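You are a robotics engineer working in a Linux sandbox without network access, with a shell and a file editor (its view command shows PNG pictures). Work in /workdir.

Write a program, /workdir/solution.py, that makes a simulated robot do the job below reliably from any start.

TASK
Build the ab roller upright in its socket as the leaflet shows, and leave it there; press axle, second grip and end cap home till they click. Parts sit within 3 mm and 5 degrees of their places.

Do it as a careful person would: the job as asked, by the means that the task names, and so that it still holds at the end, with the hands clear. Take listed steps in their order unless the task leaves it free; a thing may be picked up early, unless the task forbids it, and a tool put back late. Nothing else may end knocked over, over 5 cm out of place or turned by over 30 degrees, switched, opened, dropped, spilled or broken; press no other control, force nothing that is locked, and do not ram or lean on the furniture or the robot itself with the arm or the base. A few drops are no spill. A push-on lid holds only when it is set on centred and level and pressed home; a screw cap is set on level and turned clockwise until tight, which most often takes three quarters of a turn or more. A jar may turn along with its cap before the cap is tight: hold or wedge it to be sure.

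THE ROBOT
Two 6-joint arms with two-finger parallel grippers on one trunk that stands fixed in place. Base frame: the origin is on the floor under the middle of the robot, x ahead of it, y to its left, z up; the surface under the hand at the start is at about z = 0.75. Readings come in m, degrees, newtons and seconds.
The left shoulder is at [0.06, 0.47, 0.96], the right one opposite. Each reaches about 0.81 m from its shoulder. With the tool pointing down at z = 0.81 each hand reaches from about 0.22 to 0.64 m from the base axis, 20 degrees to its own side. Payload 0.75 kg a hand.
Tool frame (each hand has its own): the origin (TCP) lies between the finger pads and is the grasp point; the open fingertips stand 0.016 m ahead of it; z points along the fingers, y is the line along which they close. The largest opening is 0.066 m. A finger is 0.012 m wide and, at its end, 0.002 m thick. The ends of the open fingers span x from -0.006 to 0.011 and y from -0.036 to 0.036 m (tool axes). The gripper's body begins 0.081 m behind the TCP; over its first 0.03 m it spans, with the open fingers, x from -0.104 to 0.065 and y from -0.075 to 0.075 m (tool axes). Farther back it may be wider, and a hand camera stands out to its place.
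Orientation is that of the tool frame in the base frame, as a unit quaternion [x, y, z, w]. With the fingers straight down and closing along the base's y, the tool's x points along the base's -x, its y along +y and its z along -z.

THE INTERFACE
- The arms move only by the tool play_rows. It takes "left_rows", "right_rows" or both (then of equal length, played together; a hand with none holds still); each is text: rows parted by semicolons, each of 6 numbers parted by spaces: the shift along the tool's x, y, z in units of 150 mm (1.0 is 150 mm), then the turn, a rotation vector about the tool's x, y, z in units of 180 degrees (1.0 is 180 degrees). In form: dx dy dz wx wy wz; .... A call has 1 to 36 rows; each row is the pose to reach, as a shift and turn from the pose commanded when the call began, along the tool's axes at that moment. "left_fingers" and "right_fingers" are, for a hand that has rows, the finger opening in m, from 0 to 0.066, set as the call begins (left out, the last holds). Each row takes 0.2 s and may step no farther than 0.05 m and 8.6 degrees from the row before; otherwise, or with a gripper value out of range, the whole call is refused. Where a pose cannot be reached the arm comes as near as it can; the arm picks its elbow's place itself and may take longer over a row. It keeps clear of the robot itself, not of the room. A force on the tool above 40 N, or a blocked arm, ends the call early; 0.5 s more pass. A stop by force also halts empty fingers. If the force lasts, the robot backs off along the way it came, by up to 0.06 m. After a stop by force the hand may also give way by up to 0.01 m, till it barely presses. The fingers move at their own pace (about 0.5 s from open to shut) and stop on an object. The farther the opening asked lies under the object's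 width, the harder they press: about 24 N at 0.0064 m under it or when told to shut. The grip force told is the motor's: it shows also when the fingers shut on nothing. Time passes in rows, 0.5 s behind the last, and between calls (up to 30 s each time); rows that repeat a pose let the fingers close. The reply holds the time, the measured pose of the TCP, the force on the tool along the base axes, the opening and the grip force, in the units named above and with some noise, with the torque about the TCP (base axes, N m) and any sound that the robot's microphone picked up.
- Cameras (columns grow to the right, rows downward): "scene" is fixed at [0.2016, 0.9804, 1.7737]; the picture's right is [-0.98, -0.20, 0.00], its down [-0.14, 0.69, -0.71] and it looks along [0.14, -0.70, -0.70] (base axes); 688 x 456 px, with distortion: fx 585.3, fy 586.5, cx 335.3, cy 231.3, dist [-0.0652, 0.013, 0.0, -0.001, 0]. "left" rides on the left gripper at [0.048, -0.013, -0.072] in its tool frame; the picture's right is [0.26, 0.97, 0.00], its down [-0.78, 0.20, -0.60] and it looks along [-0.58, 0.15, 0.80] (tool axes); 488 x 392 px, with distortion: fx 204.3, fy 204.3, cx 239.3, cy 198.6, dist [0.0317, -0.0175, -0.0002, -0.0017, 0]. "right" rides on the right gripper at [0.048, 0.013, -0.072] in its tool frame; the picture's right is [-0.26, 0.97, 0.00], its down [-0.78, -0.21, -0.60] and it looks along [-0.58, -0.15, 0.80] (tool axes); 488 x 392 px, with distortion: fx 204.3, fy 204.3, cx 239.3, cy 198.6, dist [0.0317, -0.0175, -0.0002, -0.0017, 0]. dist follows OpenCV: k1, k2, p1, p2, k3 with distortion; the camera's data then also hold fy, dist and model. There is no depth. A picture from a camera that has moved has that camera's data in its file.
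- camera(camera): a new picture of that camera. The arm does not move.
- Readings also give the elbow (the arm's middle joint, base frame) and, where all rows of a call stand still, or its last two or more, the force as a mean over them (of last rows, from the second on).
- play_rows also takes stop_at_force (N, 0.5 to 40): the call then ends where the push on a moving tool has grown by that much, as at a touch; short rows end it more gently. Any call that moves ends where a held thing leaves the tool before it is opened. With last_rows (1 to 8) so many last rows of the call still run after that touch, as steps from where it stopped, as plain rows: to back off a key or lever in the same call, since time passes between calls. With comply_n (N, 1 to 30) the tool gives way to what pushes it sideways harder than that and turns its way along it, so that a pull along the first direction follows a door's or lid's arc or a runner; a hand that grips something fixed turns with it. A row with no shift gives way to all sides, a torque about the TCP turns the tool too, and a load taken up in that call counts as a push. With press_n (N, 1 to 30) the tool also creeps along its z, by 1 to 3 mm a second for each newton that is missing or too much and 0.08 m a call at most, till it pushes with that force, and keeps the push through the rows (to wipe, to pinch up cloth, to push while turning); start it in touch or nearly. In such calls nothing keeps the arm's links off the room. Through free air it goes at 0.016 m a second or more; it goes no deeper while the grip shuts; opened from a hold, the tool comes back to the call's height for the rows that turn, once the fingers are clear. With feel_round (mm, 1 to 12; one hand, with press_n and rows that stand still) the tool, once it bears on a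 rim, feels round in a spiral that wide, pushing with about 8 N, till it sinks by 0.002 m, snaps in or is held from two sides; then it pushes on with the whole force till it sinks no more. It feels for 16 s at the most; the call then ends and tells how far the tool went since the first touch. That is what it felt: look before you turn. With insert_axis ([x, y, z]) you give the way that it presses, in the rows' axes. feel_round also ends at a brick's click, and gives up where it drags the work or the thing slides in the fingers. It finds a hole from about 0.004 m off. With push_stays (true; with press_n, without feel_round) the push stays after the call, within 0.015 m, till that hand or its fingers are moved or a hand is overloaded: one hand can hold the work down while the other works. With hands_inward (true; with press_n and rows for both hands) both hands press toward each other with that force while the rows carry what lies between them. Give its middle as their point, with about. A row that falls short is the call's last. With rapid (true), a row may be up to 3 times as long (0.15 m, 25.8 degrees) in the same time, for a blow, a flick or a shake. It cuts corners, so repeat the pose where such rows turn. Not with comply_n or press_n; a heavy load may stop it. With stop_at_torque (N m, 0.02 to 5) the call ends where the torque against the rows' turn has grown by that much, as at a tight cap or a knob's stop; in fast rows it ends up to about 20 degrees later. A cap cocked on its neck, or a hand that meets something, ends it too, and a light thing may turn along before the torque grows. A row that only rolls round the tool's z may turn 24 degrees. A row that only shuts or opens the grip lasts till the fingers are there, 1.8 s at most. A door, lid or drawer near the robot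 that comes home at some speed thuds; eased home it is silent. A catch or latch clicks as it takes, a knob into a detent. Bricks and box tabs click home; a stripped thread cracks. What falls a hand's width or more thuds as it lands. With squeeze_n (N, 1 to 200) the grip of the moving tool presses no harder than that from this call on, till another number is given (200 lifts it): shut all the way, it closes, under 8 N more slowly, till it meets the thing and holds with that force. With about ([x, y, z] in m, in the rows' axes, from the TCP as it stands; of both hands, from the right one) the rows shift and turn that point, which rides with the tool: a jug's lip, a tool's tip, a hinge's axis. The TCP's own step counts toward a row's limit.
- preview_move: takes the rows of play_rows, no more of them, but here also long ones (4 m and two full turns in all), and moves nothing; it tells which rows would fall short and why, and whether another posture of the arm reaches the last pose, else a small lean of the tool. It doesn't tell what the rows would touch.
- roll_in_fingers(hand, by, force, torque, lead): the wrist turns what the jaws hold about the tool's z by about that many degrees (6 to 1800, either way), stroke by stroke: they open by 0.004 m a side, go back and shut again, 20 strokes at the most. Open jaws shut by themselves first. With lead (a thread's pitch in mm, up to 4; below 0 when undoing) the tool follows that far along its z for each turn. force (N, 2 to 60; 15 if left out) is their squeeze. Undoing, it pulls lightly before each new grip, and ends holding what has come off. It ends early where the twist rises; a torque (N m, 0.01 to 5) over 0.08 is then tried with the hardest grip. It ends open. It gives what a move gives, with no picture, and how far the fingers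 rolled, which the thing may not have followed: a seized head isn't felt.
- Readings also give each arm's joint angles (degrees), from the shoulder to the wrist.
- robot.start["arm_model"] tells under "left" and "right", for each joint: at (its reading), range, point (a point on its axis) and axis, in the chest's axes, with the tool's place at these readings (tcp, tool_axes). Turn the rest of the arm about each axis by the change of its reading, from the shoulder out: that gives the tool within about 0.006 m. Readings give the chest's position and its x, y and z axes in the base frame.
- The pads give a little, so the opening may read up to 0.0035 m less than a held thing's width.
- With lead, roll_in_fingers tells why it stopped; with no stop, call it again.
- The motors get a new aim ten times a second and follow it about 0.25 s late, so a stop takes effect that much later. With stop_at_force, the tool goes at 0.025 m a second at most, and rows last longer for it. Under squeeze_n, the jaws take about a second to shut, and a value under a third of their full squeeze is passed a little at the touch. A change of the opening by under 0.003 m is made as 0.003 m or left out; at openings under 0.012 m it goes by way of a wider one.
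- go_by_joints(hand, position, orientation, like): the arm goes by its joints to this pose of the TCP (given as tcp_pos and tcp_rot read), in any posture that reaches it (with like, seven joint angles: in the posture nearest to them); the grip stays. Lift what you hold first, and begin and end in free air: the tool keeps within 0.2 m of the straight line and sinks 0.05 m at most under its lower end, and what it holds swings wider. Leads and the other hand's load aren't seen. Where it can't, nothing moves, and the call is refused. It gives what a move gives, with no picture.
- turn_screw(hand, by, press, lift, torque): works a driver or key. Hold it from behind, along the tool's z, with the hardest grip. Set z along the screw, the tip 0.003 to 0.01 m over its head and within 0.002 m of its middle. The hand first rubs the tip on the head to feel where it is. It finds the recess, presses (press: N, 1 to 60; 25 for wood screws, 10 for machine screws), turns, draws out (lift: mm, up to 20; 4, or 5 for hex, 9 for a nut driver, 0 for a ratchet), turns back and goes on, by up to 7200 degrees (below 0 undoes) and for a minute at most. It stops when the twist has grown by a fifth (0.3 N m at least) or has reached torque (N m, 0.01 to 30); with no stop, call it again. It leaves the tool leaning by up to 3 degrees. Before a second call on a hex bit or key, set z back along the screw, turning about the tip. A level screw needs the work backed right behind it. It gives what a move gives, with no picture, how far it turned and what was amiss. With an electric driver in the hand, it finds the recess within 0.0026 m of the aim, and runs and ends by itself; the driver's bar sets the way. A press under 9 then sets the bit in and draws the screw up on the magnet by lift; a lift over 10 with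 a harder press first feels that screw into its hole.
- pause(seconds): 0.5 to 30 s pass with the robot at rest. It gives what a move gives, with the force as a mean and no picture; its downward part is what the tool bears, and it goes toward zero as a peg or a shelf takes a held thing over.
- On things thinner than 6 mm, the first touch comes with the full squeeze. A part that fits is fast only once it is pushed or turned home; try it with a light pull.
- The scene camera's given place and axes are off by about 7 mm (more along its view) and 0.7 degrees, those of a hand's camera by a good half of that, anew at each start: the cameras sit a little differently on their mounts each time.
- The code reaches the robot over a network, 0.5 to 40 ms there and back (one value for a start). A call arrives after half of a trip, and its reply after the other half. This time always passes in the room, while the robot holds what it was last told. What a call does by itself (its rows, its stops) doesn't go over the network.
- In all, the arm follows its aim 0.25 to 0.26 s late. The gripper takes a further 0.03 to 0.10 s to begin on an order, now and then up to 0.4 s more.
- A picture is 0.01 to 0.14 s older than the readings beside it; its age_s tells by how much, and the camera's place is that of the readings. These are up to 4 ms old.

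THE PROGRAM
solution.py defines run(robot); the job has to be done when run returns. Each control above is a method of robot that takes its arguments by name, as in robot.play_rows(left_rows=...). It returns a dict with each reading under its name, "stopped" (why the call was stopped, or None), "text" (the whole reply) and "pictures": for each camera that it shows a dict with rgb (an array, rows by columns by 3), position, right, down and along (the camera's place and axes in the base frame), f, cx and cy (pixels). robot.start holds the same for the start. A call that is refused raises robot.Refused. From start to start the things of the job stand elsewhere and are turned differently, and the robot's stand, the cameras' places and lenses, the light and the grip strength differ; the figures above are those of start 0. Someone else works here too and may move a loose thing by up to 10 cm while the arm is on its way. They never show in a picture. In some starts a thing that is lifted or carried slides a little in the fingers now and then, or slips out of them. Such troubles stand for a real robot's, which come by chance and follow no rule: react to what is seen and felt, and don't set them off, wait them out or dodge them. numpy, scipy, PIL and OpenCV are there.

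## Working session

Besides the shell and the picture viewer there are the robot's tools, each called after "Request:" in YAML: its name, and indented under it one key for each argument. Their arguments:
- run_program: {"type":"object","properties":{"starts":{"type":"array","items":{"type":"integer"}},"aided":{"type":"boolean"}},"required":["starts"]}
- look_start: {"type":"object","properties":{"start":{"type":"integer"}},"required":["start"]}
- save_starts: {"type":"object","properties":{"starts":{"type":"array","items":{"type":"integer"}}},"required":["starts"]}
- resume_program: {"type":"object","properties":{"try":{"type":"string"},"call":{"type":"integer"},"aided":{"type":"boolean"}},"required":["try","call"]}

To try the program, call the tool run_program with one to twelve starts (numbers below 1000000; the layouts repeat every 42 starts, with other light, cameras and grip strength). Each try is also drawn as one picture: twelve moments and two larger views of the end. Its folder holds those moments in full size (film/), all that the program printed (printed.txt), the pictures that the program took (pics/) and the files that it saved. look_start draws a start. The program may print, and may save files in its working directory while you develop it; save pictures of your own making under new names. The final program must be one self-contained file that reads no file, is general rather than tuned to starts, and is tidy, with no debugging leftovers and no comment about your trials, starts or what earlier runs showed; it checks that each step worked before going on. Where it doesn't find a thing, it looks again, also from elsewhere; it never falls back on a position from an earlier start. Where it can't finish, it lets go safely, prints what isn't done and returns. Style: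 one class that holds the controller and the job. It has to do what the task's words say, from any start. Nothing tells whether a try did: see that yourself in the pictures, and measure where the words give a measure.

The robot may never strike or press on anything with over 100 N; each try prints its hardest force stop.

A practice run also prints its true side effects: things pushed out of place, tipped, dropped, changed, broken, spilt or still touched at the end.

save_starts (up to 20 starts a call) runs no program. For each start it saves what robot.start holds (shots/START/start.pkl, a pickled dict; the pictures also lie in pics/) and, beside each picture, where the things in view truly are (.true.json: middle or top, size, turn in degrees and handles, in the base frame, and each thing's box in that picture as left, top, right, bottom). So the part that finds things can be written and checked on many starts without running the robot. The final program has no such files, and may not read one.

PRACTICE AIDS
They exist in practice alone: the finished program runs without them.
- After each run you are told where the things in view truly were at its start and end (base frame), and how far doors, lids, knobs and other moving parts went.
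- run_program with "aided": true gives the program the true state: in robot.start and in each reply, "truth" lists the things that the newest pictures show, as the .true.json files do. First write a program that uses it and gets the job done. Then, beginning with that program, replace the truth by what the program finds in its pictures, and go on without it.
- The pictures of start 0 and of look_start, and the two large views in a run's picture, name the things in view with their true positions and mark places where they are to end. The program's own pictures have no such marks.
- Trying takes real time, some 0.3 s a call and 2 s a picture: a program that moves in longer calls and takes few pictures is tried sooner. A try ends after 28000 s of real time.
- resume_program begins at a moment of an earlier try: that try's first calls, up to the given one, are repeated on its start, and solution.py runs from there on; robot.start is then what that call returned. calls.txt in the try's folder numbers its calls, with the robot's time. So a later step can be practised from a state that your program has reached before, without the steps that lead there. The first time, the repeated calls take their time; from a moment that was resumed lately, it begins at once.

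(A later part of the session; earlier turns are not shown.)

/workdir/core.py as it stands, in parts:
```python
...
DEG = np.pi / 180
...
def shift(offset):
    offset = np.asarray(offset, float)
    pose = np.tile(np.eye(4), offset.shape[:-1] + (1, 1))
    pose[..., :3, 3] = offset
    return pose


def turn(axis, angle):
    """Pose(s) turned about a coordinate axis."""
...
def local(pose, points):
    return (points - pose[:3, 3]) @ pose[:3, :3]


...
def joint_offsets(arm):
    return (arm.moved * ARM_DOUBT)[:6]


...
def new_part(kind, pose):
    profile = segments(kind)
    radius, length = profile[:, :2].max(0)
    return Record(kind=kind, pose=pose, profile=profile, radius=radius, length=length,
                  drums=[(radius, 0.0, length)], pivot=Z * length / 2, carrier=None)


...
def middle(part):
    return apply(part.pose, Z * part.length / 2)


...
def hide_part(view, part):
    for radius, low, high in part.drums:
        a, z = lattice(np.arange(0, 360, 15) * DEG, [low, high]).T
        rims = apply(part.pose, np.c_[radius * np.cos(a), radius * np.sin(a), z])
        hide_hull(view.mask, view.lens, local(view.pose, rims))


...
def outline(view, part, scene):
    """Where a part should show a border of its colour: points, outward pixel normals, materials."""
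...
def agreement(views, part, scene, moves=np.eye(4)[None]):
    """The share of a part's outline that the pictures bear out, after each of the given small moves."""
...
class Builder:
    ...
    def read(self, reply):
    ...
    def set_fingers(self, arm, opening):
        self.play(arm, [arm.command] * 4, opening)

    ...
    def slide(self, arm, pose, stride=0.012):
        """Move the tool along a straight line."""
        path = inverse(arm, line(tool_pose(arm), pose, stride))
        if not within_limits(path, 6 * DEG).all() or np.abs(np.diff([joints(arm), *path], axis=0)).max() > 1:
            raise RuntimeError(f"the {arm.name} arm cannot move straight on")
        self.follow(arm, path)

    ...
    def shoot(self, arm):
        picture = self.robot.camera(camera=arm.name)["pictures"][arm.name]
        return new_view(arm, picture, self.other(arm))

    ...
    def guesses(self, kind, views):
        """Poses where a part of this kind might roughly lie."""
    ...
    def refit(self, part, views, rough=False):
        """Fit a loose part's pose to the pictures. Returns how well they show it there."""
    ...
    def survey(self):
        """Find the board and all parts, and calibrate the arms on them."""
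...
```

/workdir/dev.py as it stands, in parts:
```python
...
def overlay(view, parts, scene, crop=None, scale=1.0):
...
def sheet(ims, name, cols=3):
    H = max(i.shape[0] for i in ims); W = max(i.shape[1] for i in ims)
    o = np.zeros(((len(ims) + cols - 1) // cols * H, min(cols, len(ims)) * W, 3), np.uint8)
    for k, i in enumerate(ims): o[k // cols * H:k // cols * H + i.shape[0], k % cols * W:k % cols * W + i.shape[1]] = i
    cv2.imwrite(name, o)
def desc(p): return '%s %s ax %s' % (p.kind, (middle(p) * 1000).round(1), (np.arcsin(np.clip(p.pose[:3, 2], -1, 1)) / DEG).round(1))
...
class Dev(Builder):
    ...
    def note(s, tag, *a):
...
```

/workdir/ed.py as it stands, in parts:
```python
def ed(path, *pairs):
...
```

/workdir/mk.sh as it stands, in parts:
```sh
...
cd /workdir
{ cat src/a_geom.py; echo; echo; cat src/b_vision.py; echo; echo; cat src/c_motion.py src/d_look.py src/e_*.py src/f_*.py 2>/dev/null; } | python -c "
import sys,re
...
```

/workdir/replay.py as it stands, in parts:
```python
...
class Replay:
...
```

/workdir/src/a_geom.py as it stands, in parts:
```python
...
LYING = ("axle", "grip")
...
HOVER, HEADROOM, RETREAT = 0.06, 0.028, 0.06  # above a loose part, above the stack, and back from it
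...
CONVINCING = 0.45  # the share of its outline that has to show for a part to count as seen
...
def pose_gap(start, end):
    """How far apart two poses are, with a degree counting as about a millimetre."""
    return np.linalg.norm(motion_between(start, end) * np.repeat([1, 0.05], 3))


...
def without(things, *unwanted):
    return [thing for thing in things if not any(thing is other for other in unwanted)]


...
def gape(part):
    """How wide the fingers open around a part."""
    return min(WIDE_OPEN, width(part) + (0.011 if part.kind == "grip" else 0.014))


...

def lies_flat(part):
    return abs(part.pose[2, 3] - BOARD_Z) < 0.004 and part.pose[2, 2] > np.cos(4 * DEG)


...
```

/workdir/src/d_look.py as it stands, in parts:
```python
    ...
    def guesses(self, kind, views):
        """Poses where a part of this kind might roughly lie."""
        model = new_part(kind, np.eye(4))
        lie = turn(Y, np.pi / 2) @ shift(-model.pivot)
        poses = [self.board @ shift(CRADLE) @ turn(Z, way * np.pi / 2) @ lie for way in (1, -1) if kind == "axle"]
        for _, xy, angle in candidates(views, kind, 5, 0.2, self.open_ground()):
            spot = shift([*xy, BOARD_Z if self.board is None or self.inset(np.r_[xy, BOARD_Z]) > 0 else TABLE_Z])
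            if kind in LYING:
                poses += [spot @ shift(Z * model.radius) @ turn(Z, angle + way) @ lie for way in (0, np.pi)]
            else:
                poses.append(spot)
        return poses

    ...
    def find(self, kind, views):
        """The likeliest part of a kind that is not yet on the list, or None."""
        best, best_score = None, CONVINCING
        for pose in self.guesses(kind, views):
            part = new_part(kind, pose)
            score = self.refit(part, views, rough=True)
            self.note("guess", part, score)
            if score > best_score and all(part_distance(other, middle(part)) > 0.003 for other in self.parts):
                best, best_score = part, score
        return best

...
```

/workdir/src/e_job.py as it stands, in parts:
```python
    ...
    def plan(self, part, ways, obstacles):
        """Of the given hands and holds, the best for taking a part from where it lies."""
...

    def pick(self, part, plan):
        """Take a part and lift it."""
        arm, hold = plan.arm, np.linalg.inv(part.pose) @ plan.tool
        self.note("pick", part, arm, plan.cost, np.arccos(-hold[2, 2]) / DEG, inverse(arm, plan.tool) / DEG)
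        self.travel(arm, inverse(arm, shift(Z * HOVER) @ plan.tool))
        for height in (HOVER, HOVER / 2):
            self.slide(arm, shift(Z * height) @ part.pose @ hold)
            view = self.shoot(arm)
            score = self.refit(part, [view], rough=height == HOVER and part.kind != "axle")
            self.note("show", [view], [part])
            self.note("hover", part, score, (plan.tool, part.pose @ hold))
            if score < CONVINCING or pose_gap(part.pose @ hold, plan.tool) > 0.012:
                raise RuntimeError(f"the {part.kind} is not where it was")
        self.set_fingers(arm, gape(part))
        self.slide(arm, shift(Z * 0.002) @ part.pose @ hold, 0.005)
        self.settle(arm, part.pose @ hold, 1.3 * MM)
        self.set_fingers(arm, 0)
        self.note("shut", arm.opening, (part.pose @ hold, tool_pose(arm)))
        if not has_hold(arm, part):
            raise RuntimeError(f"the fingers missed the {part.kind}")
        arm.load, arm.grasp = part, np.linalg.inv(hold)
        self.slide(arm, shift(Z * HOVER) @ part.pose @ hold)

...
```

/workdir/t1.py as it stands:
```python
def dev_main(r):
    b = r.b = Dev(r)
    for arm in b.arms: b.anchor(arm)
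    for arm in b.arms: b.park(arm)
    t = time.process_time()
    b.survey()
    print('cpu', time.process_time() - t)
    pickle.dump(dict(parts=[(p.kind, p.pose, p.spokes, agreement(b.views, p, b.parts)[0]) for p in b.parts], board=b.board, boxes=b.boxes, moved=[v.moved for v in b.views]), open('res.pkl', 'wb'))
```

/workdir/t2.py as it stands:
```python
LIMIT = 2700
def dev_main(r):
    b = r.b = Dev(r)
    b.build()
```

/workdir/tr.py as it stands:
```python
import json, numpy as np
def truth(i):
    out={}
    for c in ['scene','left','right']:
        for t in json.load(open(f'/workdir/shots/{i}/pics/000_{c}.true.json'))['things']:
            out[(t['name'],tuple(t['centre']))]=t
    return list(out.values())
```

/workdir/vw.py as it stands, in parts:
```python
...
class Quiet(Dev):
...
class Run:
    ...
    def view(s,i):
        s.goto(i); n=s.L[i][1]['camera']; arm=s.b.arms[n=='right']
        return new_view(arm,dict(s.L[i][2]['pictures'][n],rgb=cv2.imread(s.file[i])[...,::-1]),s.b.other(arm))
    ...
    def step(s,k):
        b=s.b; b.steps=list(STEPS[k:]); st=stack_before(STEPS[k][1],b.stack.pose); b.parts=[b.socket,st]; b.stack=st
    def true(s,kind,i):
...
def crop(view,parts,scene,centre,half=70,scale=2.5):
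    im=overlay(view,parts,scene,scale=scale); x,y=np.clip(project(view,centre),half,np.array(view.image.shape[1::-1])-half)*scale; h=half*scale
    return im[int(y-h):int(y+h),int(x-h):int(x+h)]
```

```bash
cd /workdir && cat > ax.py <<'E'
from vw import *
import time
for path in sys.argv[1:]:
    try: R=Run(path)
    except (RuntimeError,End) as e: print(path,'SURVEY',e); continue
    b=R.b; t=R.true('axle',0)[0]
    R.step(0)
    views=b.views
    for v in views: hide_part(v,b.stack)
    out=[]
    for pose in b.guesses('axle',views):
        p=new_part('axle',pose); s=b.refit(p,views,True)
        d=np.linalg.norm(middle(t)-middle(p))*1000
        if d<30: out.append('%s%.0f/%.2f'%('+' if p.pose[:3,2]@t.pose[:3,2]>0 else '-',d,s))
    print(path,*out, 'board dir', (t.pose[:3,2]@b.board[:3,:3]).round(2), (local(b.board,middle(t))*1000).round(1))
    hv=[R.view(i) for i in R.shots[26:28]]
    for v in hv:
        o=[]
        for f in (0,np.pi):
            p=new_part('axle',t.pose@shift(Z*t.length/2)@turn(X,f)@shift(-Z*t.length/2)); s=b.refit(p,[v]); o.append('%.0f/%.2f'%(np.linalg.norm(middle(t)-middle(p))*1000,s))
        print('    hover',*o)
    sheet([overlay(v,[t],b.parts,scale=1.5) for v in hv],'v/ax_%s.jpg'%os.path.basename(path),2)
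E
python ax.py runs/018_start16 runs/019_start1 runs/019_start4 runs/019_start12 runs/019_start23 runs/017_start3 2>&1 | tail -30
```

```text
runs/018_start16 -5/0.59 +1/0.59 -6/0.59 +10/0.48 +30/0.46 board dir [ 0. -1. -0.] [-110.8    4.5   18. ]
    hover 1/0.78 1/0.56
    hover 1/0.72 1/0.47
runs/019_start1 -1/0.57 +1/0.64 -9/0.52 +9/0.55 board dir [ 0. -1. -0.] [-110.9    4.4   18. ]
    hover 0/0.60 1/0.43
    hover 1/0.68 1/0.51
runs/019_start4 -1/0.54 +1/0.63 -12/0.51 +11/0.48 board dir [-0. -1. -0.] [-110.1    4.9   18. ]
    hover 1/0.70 2/0.49
    hover 1/0.79 2/0.54
runs/019_start12 -2/0.53 +1/0.66 -9/0.49 +15/0.51 -29/0.45 +29/0.47 board dir [-0.01 -1.   -0.  ] [-110.9    6.5   18. ]
    hover 1/0.70 2/0.49
    hover 1/0.76 2/0.51
runs/019_start23 SURVEY the socket is not in sight
runs/017_start3 SURVEY diverged at 237
```

```bash
cd /workdir && cat > ax2.py <<'E'
from vw import *
R=Run('runs/018_start16'); b=R.b; t=R.true('axle',0)[0]; R.step(0); views=b.views
for v in views: hide_part(v,b.stack)
P=[]
for pose in b.guesses('axle',views)[:2]:
    p=new_part('axle',pose); s=b.refit(p,views,True); P.append(p)
    print(s,(local(b.board,middle(p))*1000).round(1),(p.pose[:3,2]@b.board[:3,:3]).round(3), np.array([agreement([v],p,b.parts)[0] for v in views]))
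ims=[]
for v in views:
    if len(outline(v,t,b.parts)[0])>60: ims+= [crop(v,[p],b.parts,middle(t),90,2.2) for p in P]
sheet(ims[:8],'v/a.jpg',4)
E
python ax2.py
```

```text
0.5937274476172218 [-115.3    4.    15. ] [-0.02  1.    0.  ] [0.   0.   0.59 0.   0.52 0.61 0.   0.66 0.5  0.41 0.54 0.   0.68 0.44 0.66 0.64]
0.5908694276263594 [-110.7    4.9   18.4] [ 0. -1.  0.] [0.   0.06 0.41 0.25 0.53 0.62 0.   0.7  0.6  0.41 0.65 0.   0.61 0.49 0.7  0.56]
```

View /workdir/v/a.jpg

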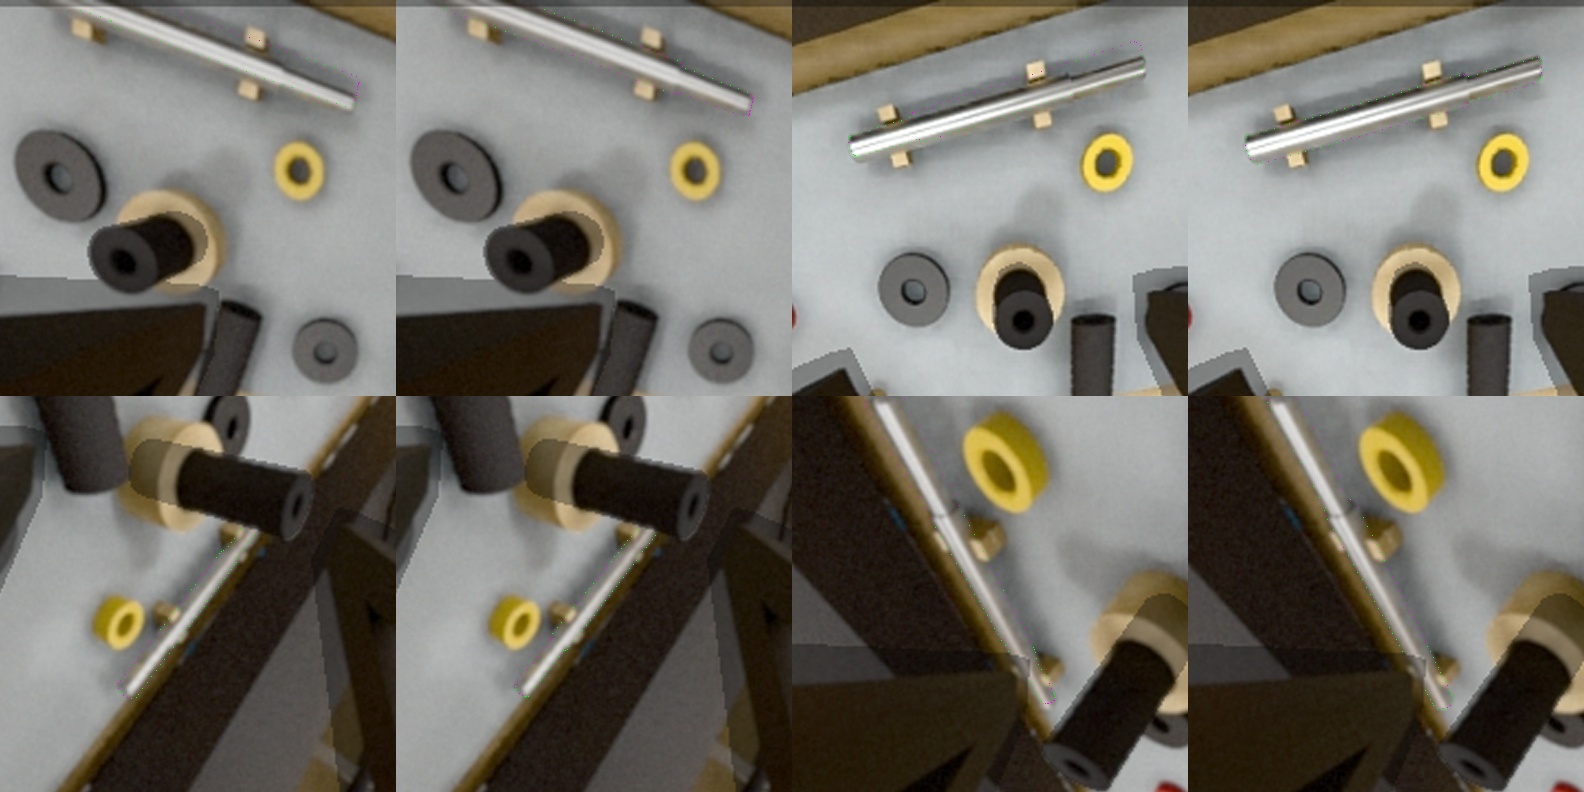

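```bash
cd /workdir && python - <<'E'
from ed import ed
ed('src/d_look.py',
'for way in (1, -1) if kind == "axle"]','for way in (-1, 1) if kind == "axle"]',
'''                best, best_score = part, score
''','''                best, best_score = part, score + 0.04 * (kind == "axle")  # its highlights pass for outlines too easily
''')
ed('src/a_geom.py',
'''def lies_flat(part):''','''def end_for_end(part):
    return new_part(part.kind, part.pose @ shift(Z * part.length) @ turn(X, np.pi))


def lies_flat(part):''')
ed('src/e_job.py',
'''                raise RuntimeError(f"the {part.kind} is not where it was")
''','''                raise RuntimeError(f"the {part.kind} is not where it was")
            if part.kind in LYING and agreement([view], end_for_end(part), without(self.parts, part))[0] > score + 0.03:
                raise RuntimeError(f"the {part.kind} lies the other way round")
''')
E
cat > ax.py <<'E'
from vw import *
import re
for path in sys.argv[1:]:
    try: R=Run(path)
    except (RuntimeError,End) as e: print(path,'SURVEY',e); continue
    b=R.b; R.step(0); o=[]
    for m in re.finditer(r'#(\d+) hover (axle|grip)',open(path+'/dev.txt').read()):
        i,k=int(m[1]),m[2]; t=R.true(k,i)[0]; v=R.view(i); o.append('| '+k[0])
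        for p in (t,end_for_end(t)):
            s=b.refit(p,[v],k!='axle'); o.append('%.2f>%.2f'%(s,agreement([v],end_for_end(p),b.parts)[0]))
    print(path,*o)
E
./mk.sh dev.py t2.py; python ax.py runs/018_start16 runs/019_start1 runs/019_start4 runs/019_start12 runs/019_start8 2>&1 | tail -30
```

```text
1561 final.py
runs/018_start16 | a 0.78>0.53 0.56>0.76 | a 0.72>0.42 0.47>0.68 | g 0.97>0.73 0.73>0.97 | g 0.94>0.68 0.79>0.68 | g 0.97>0.66 0.83>0.81 | g 0.98>0.67 0.84>0.75
runs/019_start1 | a 0.60>0.41 0.43>0.58 | a 0.68>0.48 0.51>0.65 | g 0.97>0.72 0.94>0.75 | g 0.97>0.78 0.91>0.75 | g 0.97>0.62 0.77>0.80 | g 0.98>0.56 0.78>0.68
runs/019_start4 | a 0.70>0.44 0.49>0.49 | a 0.79>0.47 0.54>0.50 | g 0.00>0.00 0.00>0.00 | g 0.77>0.77 0.95>0.54 | g 0.76>0.70 0.94>0.57
runs/019_start12 | a 0.70>0.47 0.49>0.68 | a 0.76>0.48 0.51>0.72 | g 0.97>0.61 0.85>0.69 | g 0.98>0.63 0.79>0.78 | g 0.97>0.61 0.84>0.82 | g 0.00>0.00 0.00>0.00 | g 0.97>0.60 0.83>0.83 | g 0.98>0.64 0.81>0.74
runs/019_start8 | a 0.65>0.46 0.47>0.63 | a 0.74>0.48 0.51>0.71 | g 0.90>0.60 0.77>0.78 | g 0.91>0.62 0.81>0.69 | g 0.00>0.00 0.00>0.00 | g 0.00>0.00 0.00>0.00 | g 0.83>0.82 0.85>0.73 | g 0.97>0.60 0.78>0.81 | g 0.98>0.54 0.77>0.69
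```

```bash
cd /workdir && python - <<'E'
from ed import ed
ed('src/a_geom.py',
'''def end_for_end(part):
    return new_part(part.kind, part.pose @ shift(Z * part.length) @ turn(X, np.pi))


''','')
ed('src/e_job.py',
('            view = self.shoot(arm)\n','        self.set_fingers(arm, gape(part))\n        self.slide(arm, shift(Z * 0.002) @ part.pose'),
'''            score = self.inspect(part, self.shoot(arm), rough=height == HOVER and part.kind != "axle")
            self.note("hover", part, score, (plan.tool, part.pose @ hold))
            if score < CONVINCING or pose_gap(part.pose @ hold, plan.tool) > 0.012:
                raise RuntimeError(f"the {part.kind} is not where it was")
''',
'''    def pick(self, part, plan):''','''    def inspect(self, part, view, rough):
        """Refit a part to a close picture, a long one both ways round. Returns how well it shows."""
        score, pose = self.refit(part, [view], rough), part.pose
        if part.kind in LYING:
            part.pose = pose @ shift(Z * part.length) @ turn(X, np.pi)
            if self.refit(part, [view], part.kind != "axle") > max(score + 0.04, CONVINCING):
                raise RuntimeError(f"the {part.kind} lies the other way round")
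            part.pose = pose
        self.note("show", [view], [part])
        return score

    def pick(self, part, plan):''')
E
./mk.sh dev.py t2.py
```

```text
1564 final.py
```

Request:
run_program:
  starts: [21,23,7,9,10,11,13,14]
  aided: true

```text
start 21: the program ran to its end; ended at 2854 s after 917 calls; force stops 0; side effects: none; picture: runs/020_start21/film.png
truly, at the start (base frame, m): hand guard middle [0.516, 0.102, 0.768], turned 4.0 degrees; roller wheel middle [0.444, 0.369, 0.776], turned -129.0 degrees; wheel spacer middle [0.412, 0.111, 0.77], turned -60.0 degrees; roller wheel middle [0.488, -0.247, 0.776], turned 101.0 degrees; hand guard middle [0.442, -0.093, 0.768], turned -118.0 degrees; roller axle middle [0.356, 0.02, 0.78], turned -172.0 degrees; bare roller grip middle [0.661, -0.058, 0.766], turned -140.0 degrees; grip end cap middle [0.359, -0.174, 0.769], turned 113.0 degrees; capped roller grip middle [0.466, 0.031, 0.812], turned -82.0 degrees; ab roller board middle [0.446, 0.028, 0.773], turned -82.0 degrees
truly, at the end (base frame, m): hand guard middle [0.516, 0.102, 0.768], turned 4.0 degrees; roller wheel middle [0.444, 0.369, 0.776], turned -129.0 degrees; wheel spacer middle [0.412, 0.111, 0.77], turned -60.0 degrees; roller wheel middle [0.488, -0.247, 0.776], turned 101.0 degrees; hand guard middle [0.442, -0.093, 0.768], turned -118.0 degrees; roller axle middle [0.356, 0.02, 0.78], turned -172.0 degrees; bare roller grip middle [0.661, -0.058, 0.766], turned -140.0 degrees; grip end cap middle [0.359, -0.174, 0.769], turned 113.0 degrees

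start 23: the program ran to its end; ended at 1621 s after 788 calls; force stops 0; side effects: none; picture: runs/020_start23/film.png
truly, at the start (base frame, m): hand guard middle [0.357, 0.21, 0.768], turned -80.0 degrees; roller wheel middle [0.268, 0.375, 0.776], turned -27.0 degrees; wheel spacer middle [0.303, 0.151, 0.77], turned -66.0 degrees; roller wheel middle [0.365, -0.252, 0.776], turned -32.0 degrees; hand guard middle [0.3, 0.014, 0.768], turned -104.0 degrees; roller axle middle [0.217, 0.083, 0.78], turned -170.0 degrees; bare roller grip middle [0.497, 0.141, 0.766], turned -153.0 degrees; grip end cap middle [0.239, -0.07, 0.769], turned -55.0 degrees; capped roller grip middle [0.327, 0.098, 0.812], turned -80.0 degrees; ab roller board middle [0.307, 0.094, 0.773], turned -80.0 degrees; ab roller leaflet middle [0.638, 0.092, 0.883], turned -70.0 degrees
truly, at the end (base frame, m): hand guard middle [0.327, 0.097, 0.952], turned 19.0 degrees; roller wheel middle [0.327, 0.097, 0.888], turned 81.0 degrees; wheel spacer middle [0.328, 0.097, 0.91], turned -14.0 degrees; roller wheel middle [0.327, 0.097, 0.932], turned -117.0 degrees; hand guard middle [0.328, 0.097, 0.868], turned -164.0 degrees; bare roller grip middle [0.328, 0.097, 1.008], turned 133.0 degrees; grip end cap middle [0.328, 0.097, 1.053], turned -163.0 degrees

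start 7: the program ran to its end; ended at 1075 s after 499 calls; force stops 0; side effects: none; picture: runs/020_start7/film.png
truly, at the start (base frame, m): hand guard middle [0.41, 0.176, 0.768], turned -88.0 degrees; roller wheel middle [0.373, 0.376, 0.776], turned 71.0 degrees; wheel spacer middle [0.304, 0.166, 0.77], turned 48.0 degrees; roller wheel middle [0.467, -0.257, 0.776], turned 171.0 degrees; hand guard middle [0.393, -0.006, 0.768], turned -76.0 degrees; roller axle middle [0.253, 0.07, 0.78], turned -178.0 degrees; bare roller grip middle [0.509, -0.127, 0.766], turned -15.0 degrees; grip end cap middle [0.353, -0.094, 0.769], turned -179.0 degrees; capped roller grip middle [0.364, 0.069, 0.812], turned -88.0 degrees; ab roller board middle [0.344, 0.068, 0.773], turned -88.0 degrees; ab roller leaflet middle [0.671, 0.006, 0.883], turned -88.0 degrees
truly, at the end (base frame, m): hand guard middle [0.363, 0.069, 0.952], turned 32.0 degrees; roller wheel middle [0.363, 0.069, 0.888], turned 166.0 degrees; wheel spacer middle [0.363, 0.069, 0.91], turned 120.0 degrees; roller wheel middle [0.364, 0.069, 0.932], turned 154.0 degrees; hand guard middle [0.363, 0.069, 0.868], turned -117.0 degrees; bare roller grip middle [0.363, 0.069, 1.008], turned 101.0 degrees; grip end cap middle [0.363, 0.069, 1.053], turned 75.0 degrees

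start 9: the program ran to its end; ended at 1094 s after 514 calls; force stops 0; side effects: none; picture: runs/020_start9/film.png
truly, at the start (base frame, m): hand guard middle [0.45, 0.175, 0.768], turned -85.0 degrees; roller wheel middle [0.342, 0.351, 0.776], turned -8.0 degrees; wheel spacer middle [0.391, 0.132, 0.77], turned 35.0 degrees; roller wheel middle [0.387, -0.247, 0.776], turned 98.0 degrees; hand guard middle [0.413, -0.072, 0.768], turned 77.0 degrees; roller axle middle [0.298, 0.063, 0.78], turned -175.0 degrees; bare roller grip middle [0.553, -0.13, 0.775], turned -54.0 degrees; grip end cap middle [0.325, -0.063, 0.769], turned -177.0 degrees; capped roller grip middle [0.409, 0.067, 0.812], turned -85.0 degrees; ab roller board middle [0.389, 0.065, 0.773], turned -85.0 degrees; ab roller leaflet middle [0.722, 0.153, 0.883], turned -97.0 degrees
truly, at the end (base frame, m): hand guard middle [0.409, 0.066, 0.868], turned 13.0 degrees; roller wheel middle [0.409, 0.067, 0.888], turned 13.0 degrees; wheel spacer middle [0.409, 0.066, 0.91], turned 94.0 degrees; roller wheel middle [0.409, 0.065, 0.932], turned -125.0 degrees; hand guard middle [0.409, 0.066, 0.952], turned 46.0 degrees; bare roller grip middle [0.409, 0.066, 1.008], turned 94.0 degrees; grip end cap middle [0.409, 0.066, 1.053], turned 118.0 degrees

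start 10: the program ran to its end; ended at 2935 s after 939 calls; force stops 0; side effects: none; picture: runs/020_start10/film.png
truly, at the start (base frame, m): hand guard middle [0.369, 0.122, 0.768], turned -155.0 degrees; roller wheel middle [0.335, 0.265, 0.776], turned 121.0 degrees; wheel spacer middle [0.423, 0.036, 0.77], turned -105.0 degrees; roller wheel middle [0.49, -0.331, 0.776], turned 102.0 degrees; hand guard middle [0.394, -0.14, 0.768], turned 1.0 degrees; roller axle middle [0.311, -0.047, 0.78], turned -172.0 degrees; bare roller grip middle [0.544, -0.013, 0.776], turned -81.0 degrees; grip end cap middle [0.323, -0.19, 0.769], turned 136.0 degrees; capped roller grip middle [0.421, -0.036, 0.812], turned -82.0 degrees; ab roller board middle [0.401, -0.038, 0.773], turned -82.0 degrees
truly, at the end (base frame, m): hand guard middle [0.369, 0.122, 0.768], turned -155.0 degrees; roller wheel middle [0.335, 0.265, 0.776], turned 121.0 degrees; wheel spacer middle [0.423, 0.036, 0.77], turned -105.0 degrees; roller wheel middle [0.49, -0.331, 0.776], turned 102.0 degrees; hand guard middle [0.394, -0.14, 0.768], turned 1.0 degrees; roller axle middle [0.311, -0.047, 0.78], turned -172.0 degrees; bare roller grip middle [0.544, -0.013, 0.776], turned -81.0 degrees; grip end cap middle [0.323, -0.19, 0.769], turned 136.0 degrees

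start 11: the program ran to its end; ended at 2274 s after 922 calls; force stops 0; side effects: none; picture: runs/020_start11/film.png
truly, at the start (base frame, m): hand guard middle [0.517, 0.034, 0.768], turned -94.0 degrees; roller wheel middle [0.489, 0.277, 0.776], turned -54.0 degrees; wheel spacer middle [0.42, -0.001, 0.77], turned -109.0 degrees; roller wheel middle [0.465, -0.421, 0.776], turned -129.0 degrees; hand guard middle [0.492, -0.156, 0.768], turned -116.0 degrees; roller axle middle [0.349, -0.053, 0.78], turned 176.0 degrees; bare roller grip middle [0.603, -0.047, 0.766], turned 178.0 degrees; grip end cap middle [0.339, -0.186, 0.769], turned 76.0 degrees; capped roller grip middle [0.459, -0.067, 0.812], turned -94.0 degrees; ab roller board middle [0.439, -0.065, 0.773], turned -94.0 degrees
truly, at the end (base frame, m): hand guard middle [0.459, -0.066, 0.952], turned -72.0 degrees; roller wheel middle [0.459, -0.066, 0.888], turned -141.0 degrees; wheel spacer middle [0.459, -0.066, 0.91], turned -74.0 degrees; roller wheel middle [0.459, -0.067, 0.932], turned -46.0 degrees; bare roller grip middle [0.459, -0.067, 1.008], turned 71.0 degrees; grip end cap middle [0.459, -0.067, 1.053], turned -178.0 degrees

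start 13: the program ran to its end; ended at 962 s after 459 calls; force stops 0; side effects: none; picture: runs/020_start13/film.png
truly, at the start (base frame, m): hand guard middle [0.46, 0.02, 0.768], turned 68.0 degrees; roller wheel middle [0.457, 0.186, 0.776], turned 120.0 degrees; wheel spacer middle [0.348, 0.019, 0.77], turned 10.0 degrees; roller wheel middle [0.37, -0.448, 0.776], turned -15.0 degrees; hand guard middle [0.348, -0.187, 0.768], turned -93.0 degrees; roller axle middle [0.297, -0.094, 0.78], turned 177.0 degrees; bare roller grip middle [0.527, -0.257, 0.775], turned 95.0 degrees; grip end cap middle [0.396, -0.273, 0.769], turned -89.0 degrees; capped roller grip middle [0.408, -0.104, 0.812], turned -93.0 degrees; ab roller board middle [0.388, -0.103, 0.773], turned -93.0 degrees; ab roller leaflet middle [0.711, -0.09, 0.883], turned -90.0 degrees
truly, at the end (base frame, m): hand guard middle [0.407, -0.104, 0.952], turned 92.0 degrees; roller wheel middle [0.408, -0.103, 0.888], turned -146.0 degrees; wheel spacer middle [0.408, -0.104, 0.91], turned 58.0 degrees; roller wheel middle [0.407, -0.104, 0.932], turned -63.0 degrees; hand guard middle [0.408, -0.104, 0.868], turned 147.0 degrees; bare roller grip middle [0.408, -0.104, 1.008], turned 76.0 degrees; grip end cap middle [0.408, -0.104, 1.053], turned 176.0 degrees

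start 14: the program ran to its end; ended at 1010 s after 461 calls; force stops 0; side effects: none; picture: runs/020_start14/film.png
truly, at the start (base frame, m): hand guard middle [0.395, -0.026, 0.768], turned 155.0 degrees; roller wheel middle [0.402, 0.165, 0.776], turned 85.0 degrees; wheel spacer middle [0.334, -0.114, 0.77], turned 113.0 degrees; roller wheel middle [0.398, -0.451, 0.776], turned -178.0 degrees; hand guard middle [0.327, -0.315, 0.768], turned 83.0 degrees; roller axle middle [0.278, -0.143, 0.78], turned 175.0 degrees; bare roller grip middle [0.468, -0.187, 0.778], turned 175.0 degrees; grip end cap middle [0.257, -0.327, 0.769], turned 27.0 degrees; capped roller grip middle [0.388, -0.159, 0.812], turned -95.0 degrees; ab roller board middle [0.368, -0.157, 0.773], turned -95.0 degrees; ab roller leaflet middle [0.666, -0.179, 0.883], turned -91.0 degrees
truly, at the end (base frame, m): hand guard middle [0.388, -0.158, 0.868], turned -139.0 degrees; roller wheel middle [0.389, -0.158, 0.932], turned 87.0 degrees; wheel spacer middle [0.389, -0.158, 0.91], turned 156.0 degrees; roller wheel middle [0.389, -0.159, 0.888], turned -4.0 degrees; hand guard middle [0.389, -0.158, 0.952], turned 6.0 degrees; bare roller grip middle [0.388, -0.158, 1.008], turned 61.0 degrees; grip end cap middle [0.388, -0.158, 1.053], turned -39.0 degrees
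```

```bash
cd /workdir; python sm.py runs/020* | cut -c1-700; python ev.py runs/020* | cut -c1-300
```

```text
020_start10 
   !!#79 the pictures do not agree on the socket
   
   !!#157 the pictures do not agree on the socket
   
   !!#234 the pictures do not agree on the socket
   
   !!#311 the pictures do not agree on the socket
   
   !!#386 the pictures do not agree on the socket
   
   !!#464 the pictures do not agree on the socket
   
   !!#544 the pictures do not agree on the socket
   
   !!#625 the pictures do not agree on the socket
   
   !!#701 the pictures do not agree on the socket
   
   !!#783 the pictures do not agree on the socket
   
   !!#857 the pictures do not agree on the socket
   
   !!#935 the pictures do not agree on the socket
   |Not done. Still to be fitted: axle, guard, wheel, spacer, wheel, guard, grip, cap |real 2089 cpu 109 mem 362
020_start11 
   !!#77 the pictures do not agree on the socket
   
   !!#155 the pictures do not agree on the socket
   
   !!#173 the left camera has nowhere to look from
   
   !!#249 the pictures do not agree on the socket
   
   !!#326 the pictures do not agree on the socket
   
   !!#409 the pictures do not agree on the socket
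   #484 ax:R70/0.4 slid#501[-4, 1, -2, 0, 0, 0] 18N* =-2.0(0.74) #529 gu:R35/0.5 =0.1(0.71) >gr #583 gr:R120/2.5 >sp #605 sp:R30/0.2 #630 wh:L45/1.5 =-1.0(0.77) #679 sp:R30/0.4 =0.4(0.76) #719 wh:R40/0.6 
   !!#730 the right arm stopped short: stopped in row 6 (right hand): the held thing left the tool; the commanded pose is now the 
   #754 wh:R40/0.6 slid#770[4, 0, 3, 0, 0, 0] =0.6(0.77) #794 gu:L40/1.5 slid#814[4, 1, 5, -1, 0, 0] =-0.1(0.69) #838 gr:L70/0.6 18N* =-0.1(0.88) #882 ca:R30/0.3 low#899[0.59, 0.59, 0.97, 0.92] 21N* =0.6(0.84) |The roller is built and stands in its socket. |real 1972 cpu 131 mem 464
020_start13 #73 ax:R70/0.5 18N =1.8(0.77) PUSH 24N* =-2.5(0.81) #141 gu:R35/0.7 =0.0(0.80) #202 wh:L45/1.6 slid#218[2, 0, 5, 0, -1, 0] =0.2(0.91) #242 sp:R30/0.4 =-0.4(0.73) #287 wh:R40/0.6 =0.0(0.95) #324 gu:L40/1.8 low#342[0.54, 0.47, 0.82, 0.83] =-0.1(0.70) #365 gr:R90/2.1 15N* =-0.3(0.91) #410 ca:R30/0.3 15N* =-0.2(0.84) |The roller is built and stands in its socket. |real 1044 cpu 76 mem 453
020_start14 #74 ax:R80/0.6 21N* =3.8(0.80) #119 gu:R35/0.6 =0.1(0.79) >gr #179 gr:R120/1.1 >sp #200 sp:L30/0.4 #221 wh:R40/0.7 =-0.1(0.89) #263 sp:R30/0.7 =0.2(0.85) #301 wh:R45/2.1 =-0.2(0.90) #343 gu:R35/0.4 =-0.1(0.77) #380 gr:R70/0.5 18N* =0.0(0.95) #424 ca:R30/0.5 12N* =0.1(0.89) |The roller is built and stands in its socket. |real 1059 cpu 82 mem 456
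020_start21 
   !!#76 the pictures do not agree on the socket
   
   !!#158 the pictures do not agree on the socket
   
   !!#238 the pictures do not agree on the socket
   
   !!#312 the pictures do not agree on the socket
   
   !!#389 the pictures do not agree on the socket
   
   !!#468 the pictures do not agree on the socket
   
   !!#542 the pictures do not agree on the socket
   
   !!#615 the pictures do not agree on the socket
   
   !!#689 the pictures do not agree on the socket
   
   !!#765 the pictures do not agree on the socket
   
   !!#840 the pictures do not agree on the socket
   
   !!#913 the pictures do not agree on the socket
   |Not done. Still to be fitted: axle, guard, wheel, spacer, wheel, guard, grip, cap |real 2030 cpu 115 mem 353
020_start23 
   !!#18 the socket is not in sight
   
   !!#36 the socket is not in sight
   
   !!#54 the socket is not in sight
   
   !!#72 the socket is not in sight
   
   !!#90 the socket is not in sight
   
   !!#108 the socket is not in sight
   
   !!#126 the socket is not in sight
   
   !!#144 the socket is not in sight
   #224 ax:L70/1.8 slid#242[-2, 1, 8, 0, -3, 0] 21N* =0.9(0.69) #274 gu:R35/0.4 =0.6(0.81) >sp #335 sp:L35/1.0 #359 wh:L40/1.2 
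   !!#397 the wheel did not go on
   #427 wh:L40/0.9 =0.4(0.88) #463 sp:L30/0.3 =-0.0(0.84) #510 wh:R40/0.4 =0.1(0.90) #549 gu:L40/1.0 
   !!#555 the guard is not where it was
   #580 gu:L35/0.4 slid#601[1, 1, 4, 0, 6, 0] slid#613[-2, -1, -5, -1, -9, 1] 
   !!#613 the guard did not go on
   #651 gu:L35/0.4 slid#674[1, 1, 5, 0, 6, 0] =0.0(0.72) #702 gr:L80/4.9 15N* =0.0(0.84) #743 ca:R40/1.3 18N* =0.2(0.62) |The roller is built and stands in its socket. |real 1625 cpu 129 mem 475
020_start7 #72 ax:R70/0.5 
   !!#83 the right arm stopped short: stopped in row 6 (right hand): the held thing left the tool; the commanded pose is now the 
   #108 ax:R70/1.0 
   !!#111 the axle lies the other way round
   #134 ax:R70/0.6 slid#150[1, 0, 4, 0, 1, 0] 15N* =1.8(0.85) #180 gu:R35/1.2 slid#196[4, 0, 5, 0, 1, 0] =-0.2(0.79) #235 wh:L40/0.7 =0.3(0.62) #273 sp:L35/1.1 =0.1(0.83) #316 wh:R40/0.4 =-0.1(0.93) #360 gu:L40/0.9 =-0.1(0.84) #398 gr:R70/0.5 18N* =-0.6(0.95) #454 ca:R40/1.1 18N* =-0.2(0.73) |The roller is built and stands in its socket. |real 1149 cpu 108 mem 452
020_start9 #82 ax:L70/0.4 24N =1.9(0.79) PUSH 21N* =-0.2(0.86) #171 gu:L35/0.6 =-0.2(0.81) >sp #231 sp:L30/0.3 #249 wh:L40/0.7 
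   !!#254 the wheel is not where it was
   #278 wh:L40/0.7 =0.1(0.92) #321 sp:L30/0.4 =0.0(0.88) #358 wh:R40/0.5 =0.1(0.95) #392 gu:R35/0.8 =0.0(0.73) #427 gr:R70/0.4 21N* =0.2(0.91) #471 ca:L30/0.5 15N* =-0.5(0.82) |The roller is built and stands in its socket. |real 1153 cpu 88 mem 453
020_start10
020_start11
   #307 t915 grip end cap [[0.339, -0.186, 0.769]]->[0.374, -0.25, 0.769] az1.00
   #729 STOP stopped in row 6 (right hand): the held thing left the tool; the commanded pose is now the measured one
020_start13
   #23 t67 roller wheel [[0.457, 0.186, 0.776]]->[0.386, 0.175, 0.776] az1.00
020_start14
020_start21
020_start23
   #554 t1180 hand guard [[0.357, 0.21, 0.768]]->[0.3, 0.292, 0.768] az1.00
020_start7
   #82 STOP stopped in row 6 (right hand): the held thing left the tool; the commanded pose is now the measured one
020_start9
   #253 t613 roller wheel [[0.342, 0.351, 0.776]]->[0.334, 0.322, 0.776] az1.00
```

```bash
cd /workdir && cat replay.py; cat > so.py <<'E'
from vw import *
import vw
path=sys.argv[1]
r=Replay(os.path.abspath(path)); b=r.b=Quiet(r); b.verbose=['guess']
V=[]; sh=b.shoot
def shoot(a): V.append(sh(a)); return V[-1]
b.shoot=shoot
try: b.survey()
except RuntimeError as e: print(e)
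print([ (t['name'],t['centre']) for t in r.start['truth'] if 'capped' in t['name']])
for p in b.parts: print(desc(p),'%.2f'%agreement(V[6:] or V,p,b.parts)[0])
for arm in b.arms: print(arm.name, joint_offsets(arm) / DEG, arm.moved[6:], arm.camera_offset * 1000)
sheet([overlay(v,b.parts,b.parts) for v in V[:6]],'v/a.jpg',3)
if V[6:]: sheet([crop(v,b.parts,b.parts,middle(b.socket),70,2) for v in V[6:]],'v/b.jpg',5)
E
for r in 10 21 23; do python so.py runs/020_start$r | cut -c1-160; cp v/a.jpg v/a$r.jpg; cp v/b.jpg v/b$r.jpg; done
```

```text
"""python -i replay.py RUN [t1.py] : replays a run's log with the current code. Tolerant: motion replies are taken in order up to the next picture."""
import sys, pickle, glob, cv2, os
class Refused(Exception): pass
class End(BaseException): pass
class Replay:
    Refused = Refused
    def __init__(s, run):
        s.run = run; s.L = pickle.load(open(f'{run}/log.pkl', 'rb')); s.i = 0
        s.files = [f for f in sorted(glob.glob(f'{run}/pics/*.png'), key=lambda f: int(os.path.basename(f).split('_')[0])) if not os.path.basename(f).startswith('000')]; s.k = 0
        s.start = s.last = s.L[0][2]
    @property
    def log(s): return s.L[:s.i + 1]
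    def camera(s, camera):
        s.i += 1
        while s.i < len(s.L) and s.L[s.i][0] != 'camera':
            s.last = s.L[s.i][2]; s.i += 1
            if 'text' in s.last: s.b.read(s.last)
        if s.i >= len(s.L) or s.L[s.i][1]['camera'] != camera: raise End('diverged at %d' % s.i)
        rep = dict(s.L[s.i][2]); rep['pictures'] = {camera: dict(rep['pictures'][camera], rgb=cv2.imread(s.files[s.k])[..., ::-1])}; s.k += 1
        return rep
    def move(s, **kw):
        if s.i + 1 >= len(s.L): raise End('end')
        if s.L[s.i + 1][0] != 'camera':
            s.i += 1
            if 'refused' in s.L[s.i][2]: raise Refused(s.L[s.i][2]['refused'])
            s.last = s.L[s.i][2]
        return s.last
    play_rows = go_by_joints = pause = move
def load(*files):
    g = {'__name__': 'sol'}
    src = ''.join(open('/workdir/' + f).read() for f in ('core.py', 'dev.py') + files); open('/tmp/sol.py', 'w').write(src)
    exec(compile(src, '/tmp/sol.py', 'exec'), g); g['Dev'].out = '/workdir/v/'
    return g
if __name__ == '__main__':
    g = load(*sys.argv[2:]); r = Replay(os.path.abspath(sys.argv[1])); os.chdir('/workdir/v'); g['Dev'].verbose = bool(os.environ.get('V'))
    try: g['dev_main'](r)
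    except End as e: print(e)
#17 guess filled socket [444.4 -61.4 812.2] ax [-0.   0.2 89.8] 0.5788
#17 guess filled socket [844.4  37.7 811.8] ax [ 0. -0. 90.] 0.1978
#17 guess filled socket [143.  597.9 812.1] ax [-0.1 -0.  89.9] 0.08098
#17 guess filled socket [422.9 -23.7 811.9] ax [-0. -0. 90.] 0.1311
#17 guess filled socket [359.3 121.4 811.7] ax [ 0.1 -0.1 89.8] 0.119
#17 guess guard [793.9 710.3 756.1] ax [-0. -0. 90.] 0.6765
#17 guess guard [373.9 121.2 764.3] ax [ 0.  -0.1 89.9] 0.5148
#17 guess guard [133.6 635.4 756. ] ax [ 0. -0. 90.] 0.2828
#17 guess guard [504.5 -65.7 768. ] ax [ 0.  0. 90.] 0.4048
#17 guess guard [ 744.3 -718.7  756.1] ax [-0. -0. 90.] 0.3951
#17 guess guard [803.7 710.9 756.3] ax [-0.  0. 90.] 0.7212
#17 guess guard [373.9 121.2 764.3] ax [ 0.  -0.1 89.9] 0.5148
#17 guess guard [133.6 635.4 756. ] ax [ 0. -0. 90.] 0.2828
#17 guess guard [504.5 -65.7 768. ] ax [ 0.  0. 90.] 0.4048
#17 guess guard [ 744.3 -718.7  756.1] ax [-0. -0. 90.] 0.3951
the pictures do not agree on the socket
[('capped roller grip', [0.421, -0.036, 0.812])]
wheel [333.2 265.6 776. ] ax [-0.  0. 90.] 0.60
socket [425.4 -47.  778.9] ax [-0.  0. 90.] 0.15
stack [427.3 -47.5 812.6] ax [ 0.  0. 90.] 0.19
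guard [793.9 710.3 756.1] ax [-0. -0. 90.] 0.13
guard [368.2 122.3 768. ] ax [ 0. -0. 90.] 0.53
left [ 0.44 -0.11  0.16 -0.67  0.41  0.73] [ 0.06 -0.03  0.64 -0.76 -0.83  0.03] [ 1.48 -2.21 -7.63]
right [ 0.6   0.1   0.41  1.29 -0.37  2.69] [ 0.25  0.72  0.95 -1.2  -1.8  -0.07] [-1.73 -2.71  6.9 ]
#17 guess filled socket [490.   28.  811.9] ax [-0.4 -0.3 89.5] 0.5949
#17 guess filled socket [480.    8.4 811.9] ax [-0.2  0.6 89.4] 0.5151
#17 guess filled socket [ 435.1 -118.3  812. ] ax [-0. -0. 90.] 0.1459
#17 guess filled socket [621.1 -56.3 811.9] ax [-0. -0. 90.] 0.2346
#17 guess filled socket [ 627.9 -128.6  812.1] ax [ 0.  0. 90.] 0.231
#17 guess guard [543.1 103.5 768.4] ax [-0.1 -0.  89.9] 0.7415
#17 guess guard [ 459.7 -120.3  768.4] ax [-0.1  0.  89.9] 0.6966
#17 guess guard [546.7  25.8 768.1] ax [-0. -0. 90.] 0.538
#17 guess guard [ 645.7 -656.4  756.1] ax [-0. -0. 90.] 0.4143
#17 guess guard [ 693.7 -101.4  756. ] ax [-0. -0. 90.] 0.4004
#17 guess guard [ 459.7 -120.3  768.4] ax [-0.1  0.  89.9] 0.6966
#17 guess guard [546.7  25.8 768.1] ax [-0. -0. 90.] 0.538
#17 guess guard [ 645.7 -656.4  756.1] ax [-0. -0. 90.] 0.4143
#17 guess guard [ 693.7 -101.4  756. ] ax [-0. -0. 90.] 0.4004
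#17 guess guard [ 672.9 -651.9  756. ] ax [-0. -0. 90.] 0.2759
the pictures do not agree on the socket
[('capped roller grip', [0.466, 0.031, 0.812])]
wheel [445.7 376.1 776. ] ax [-0. -0. 90.] 0.43
spacer [418.9 108.4 770. ] ax [-0. -0. 90.] 0.24
wheel [ 490.3 -266.   776. ] ax [ 0.  0. 90.] 0.28
socket [473.6  27.6 778.9] ax [-0.  0. 90.] 0.21
stack [476.7  28.2 812.8] ax [-0.   0.1 89.9] 0.22
guard [525.6  99.3 768. ] ax [-0. -0. 90.] 0.32
guard [ 447.6 -105.4  768. ] ax [-0.  0. 90.] 0.31
left [ 1.29 -1.93  1.94 -2.21  0.19  2.32] [-2.28 -1.7   0.92 -1.62  2.25  0.65] [-2.96 -0.73 -2.94]
right [-0.21 -0.31  0.63  1.37 -0.47  0.52] [-1.56  0.01  0.29 -1.38 -1.22 -0.08] [-1.96 -3.19  0.48]
#17 guess filled socket [325.9 103.2 811.7] ax [ 0.  -0.4 89.6] 0.4229
#17 guess filled socket [187.8 -70.8 812. ] ax [ 0. -0. 90.] 0.2006
#17 guess filled socket [197.4 141.8 811.9] ax [ 0.  0. 90.] 0.1944
#17 guess filled socket [201.5  91.7 812. ] ax [-0.  0. 90.] 0.1401
#17 guess filled socket [ 194.1 -101.6  812. ] ax [ 0. -0. 90.] 0.1686
the socket is not in sight
[('capped roller grip', [0.327, 0.098, 0.812])]
wheel [271.8 385.8 776. ] ax [ 0. -0. 90.] 0.60
wheel [ 377.7 -266.5  776. ] ax [-0.  0. 90.] 0.56
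left [0. 0. 0. 0. 0. 0.] [0. 0. 0. 0. 0. 0.] [ 2.21 -4.19  4.92]
right [0. 0. 0. 0. 0. 0.] [0. 0. 0. 0. 0. 0.] [ 2.21 -1.48 -1.96]
```

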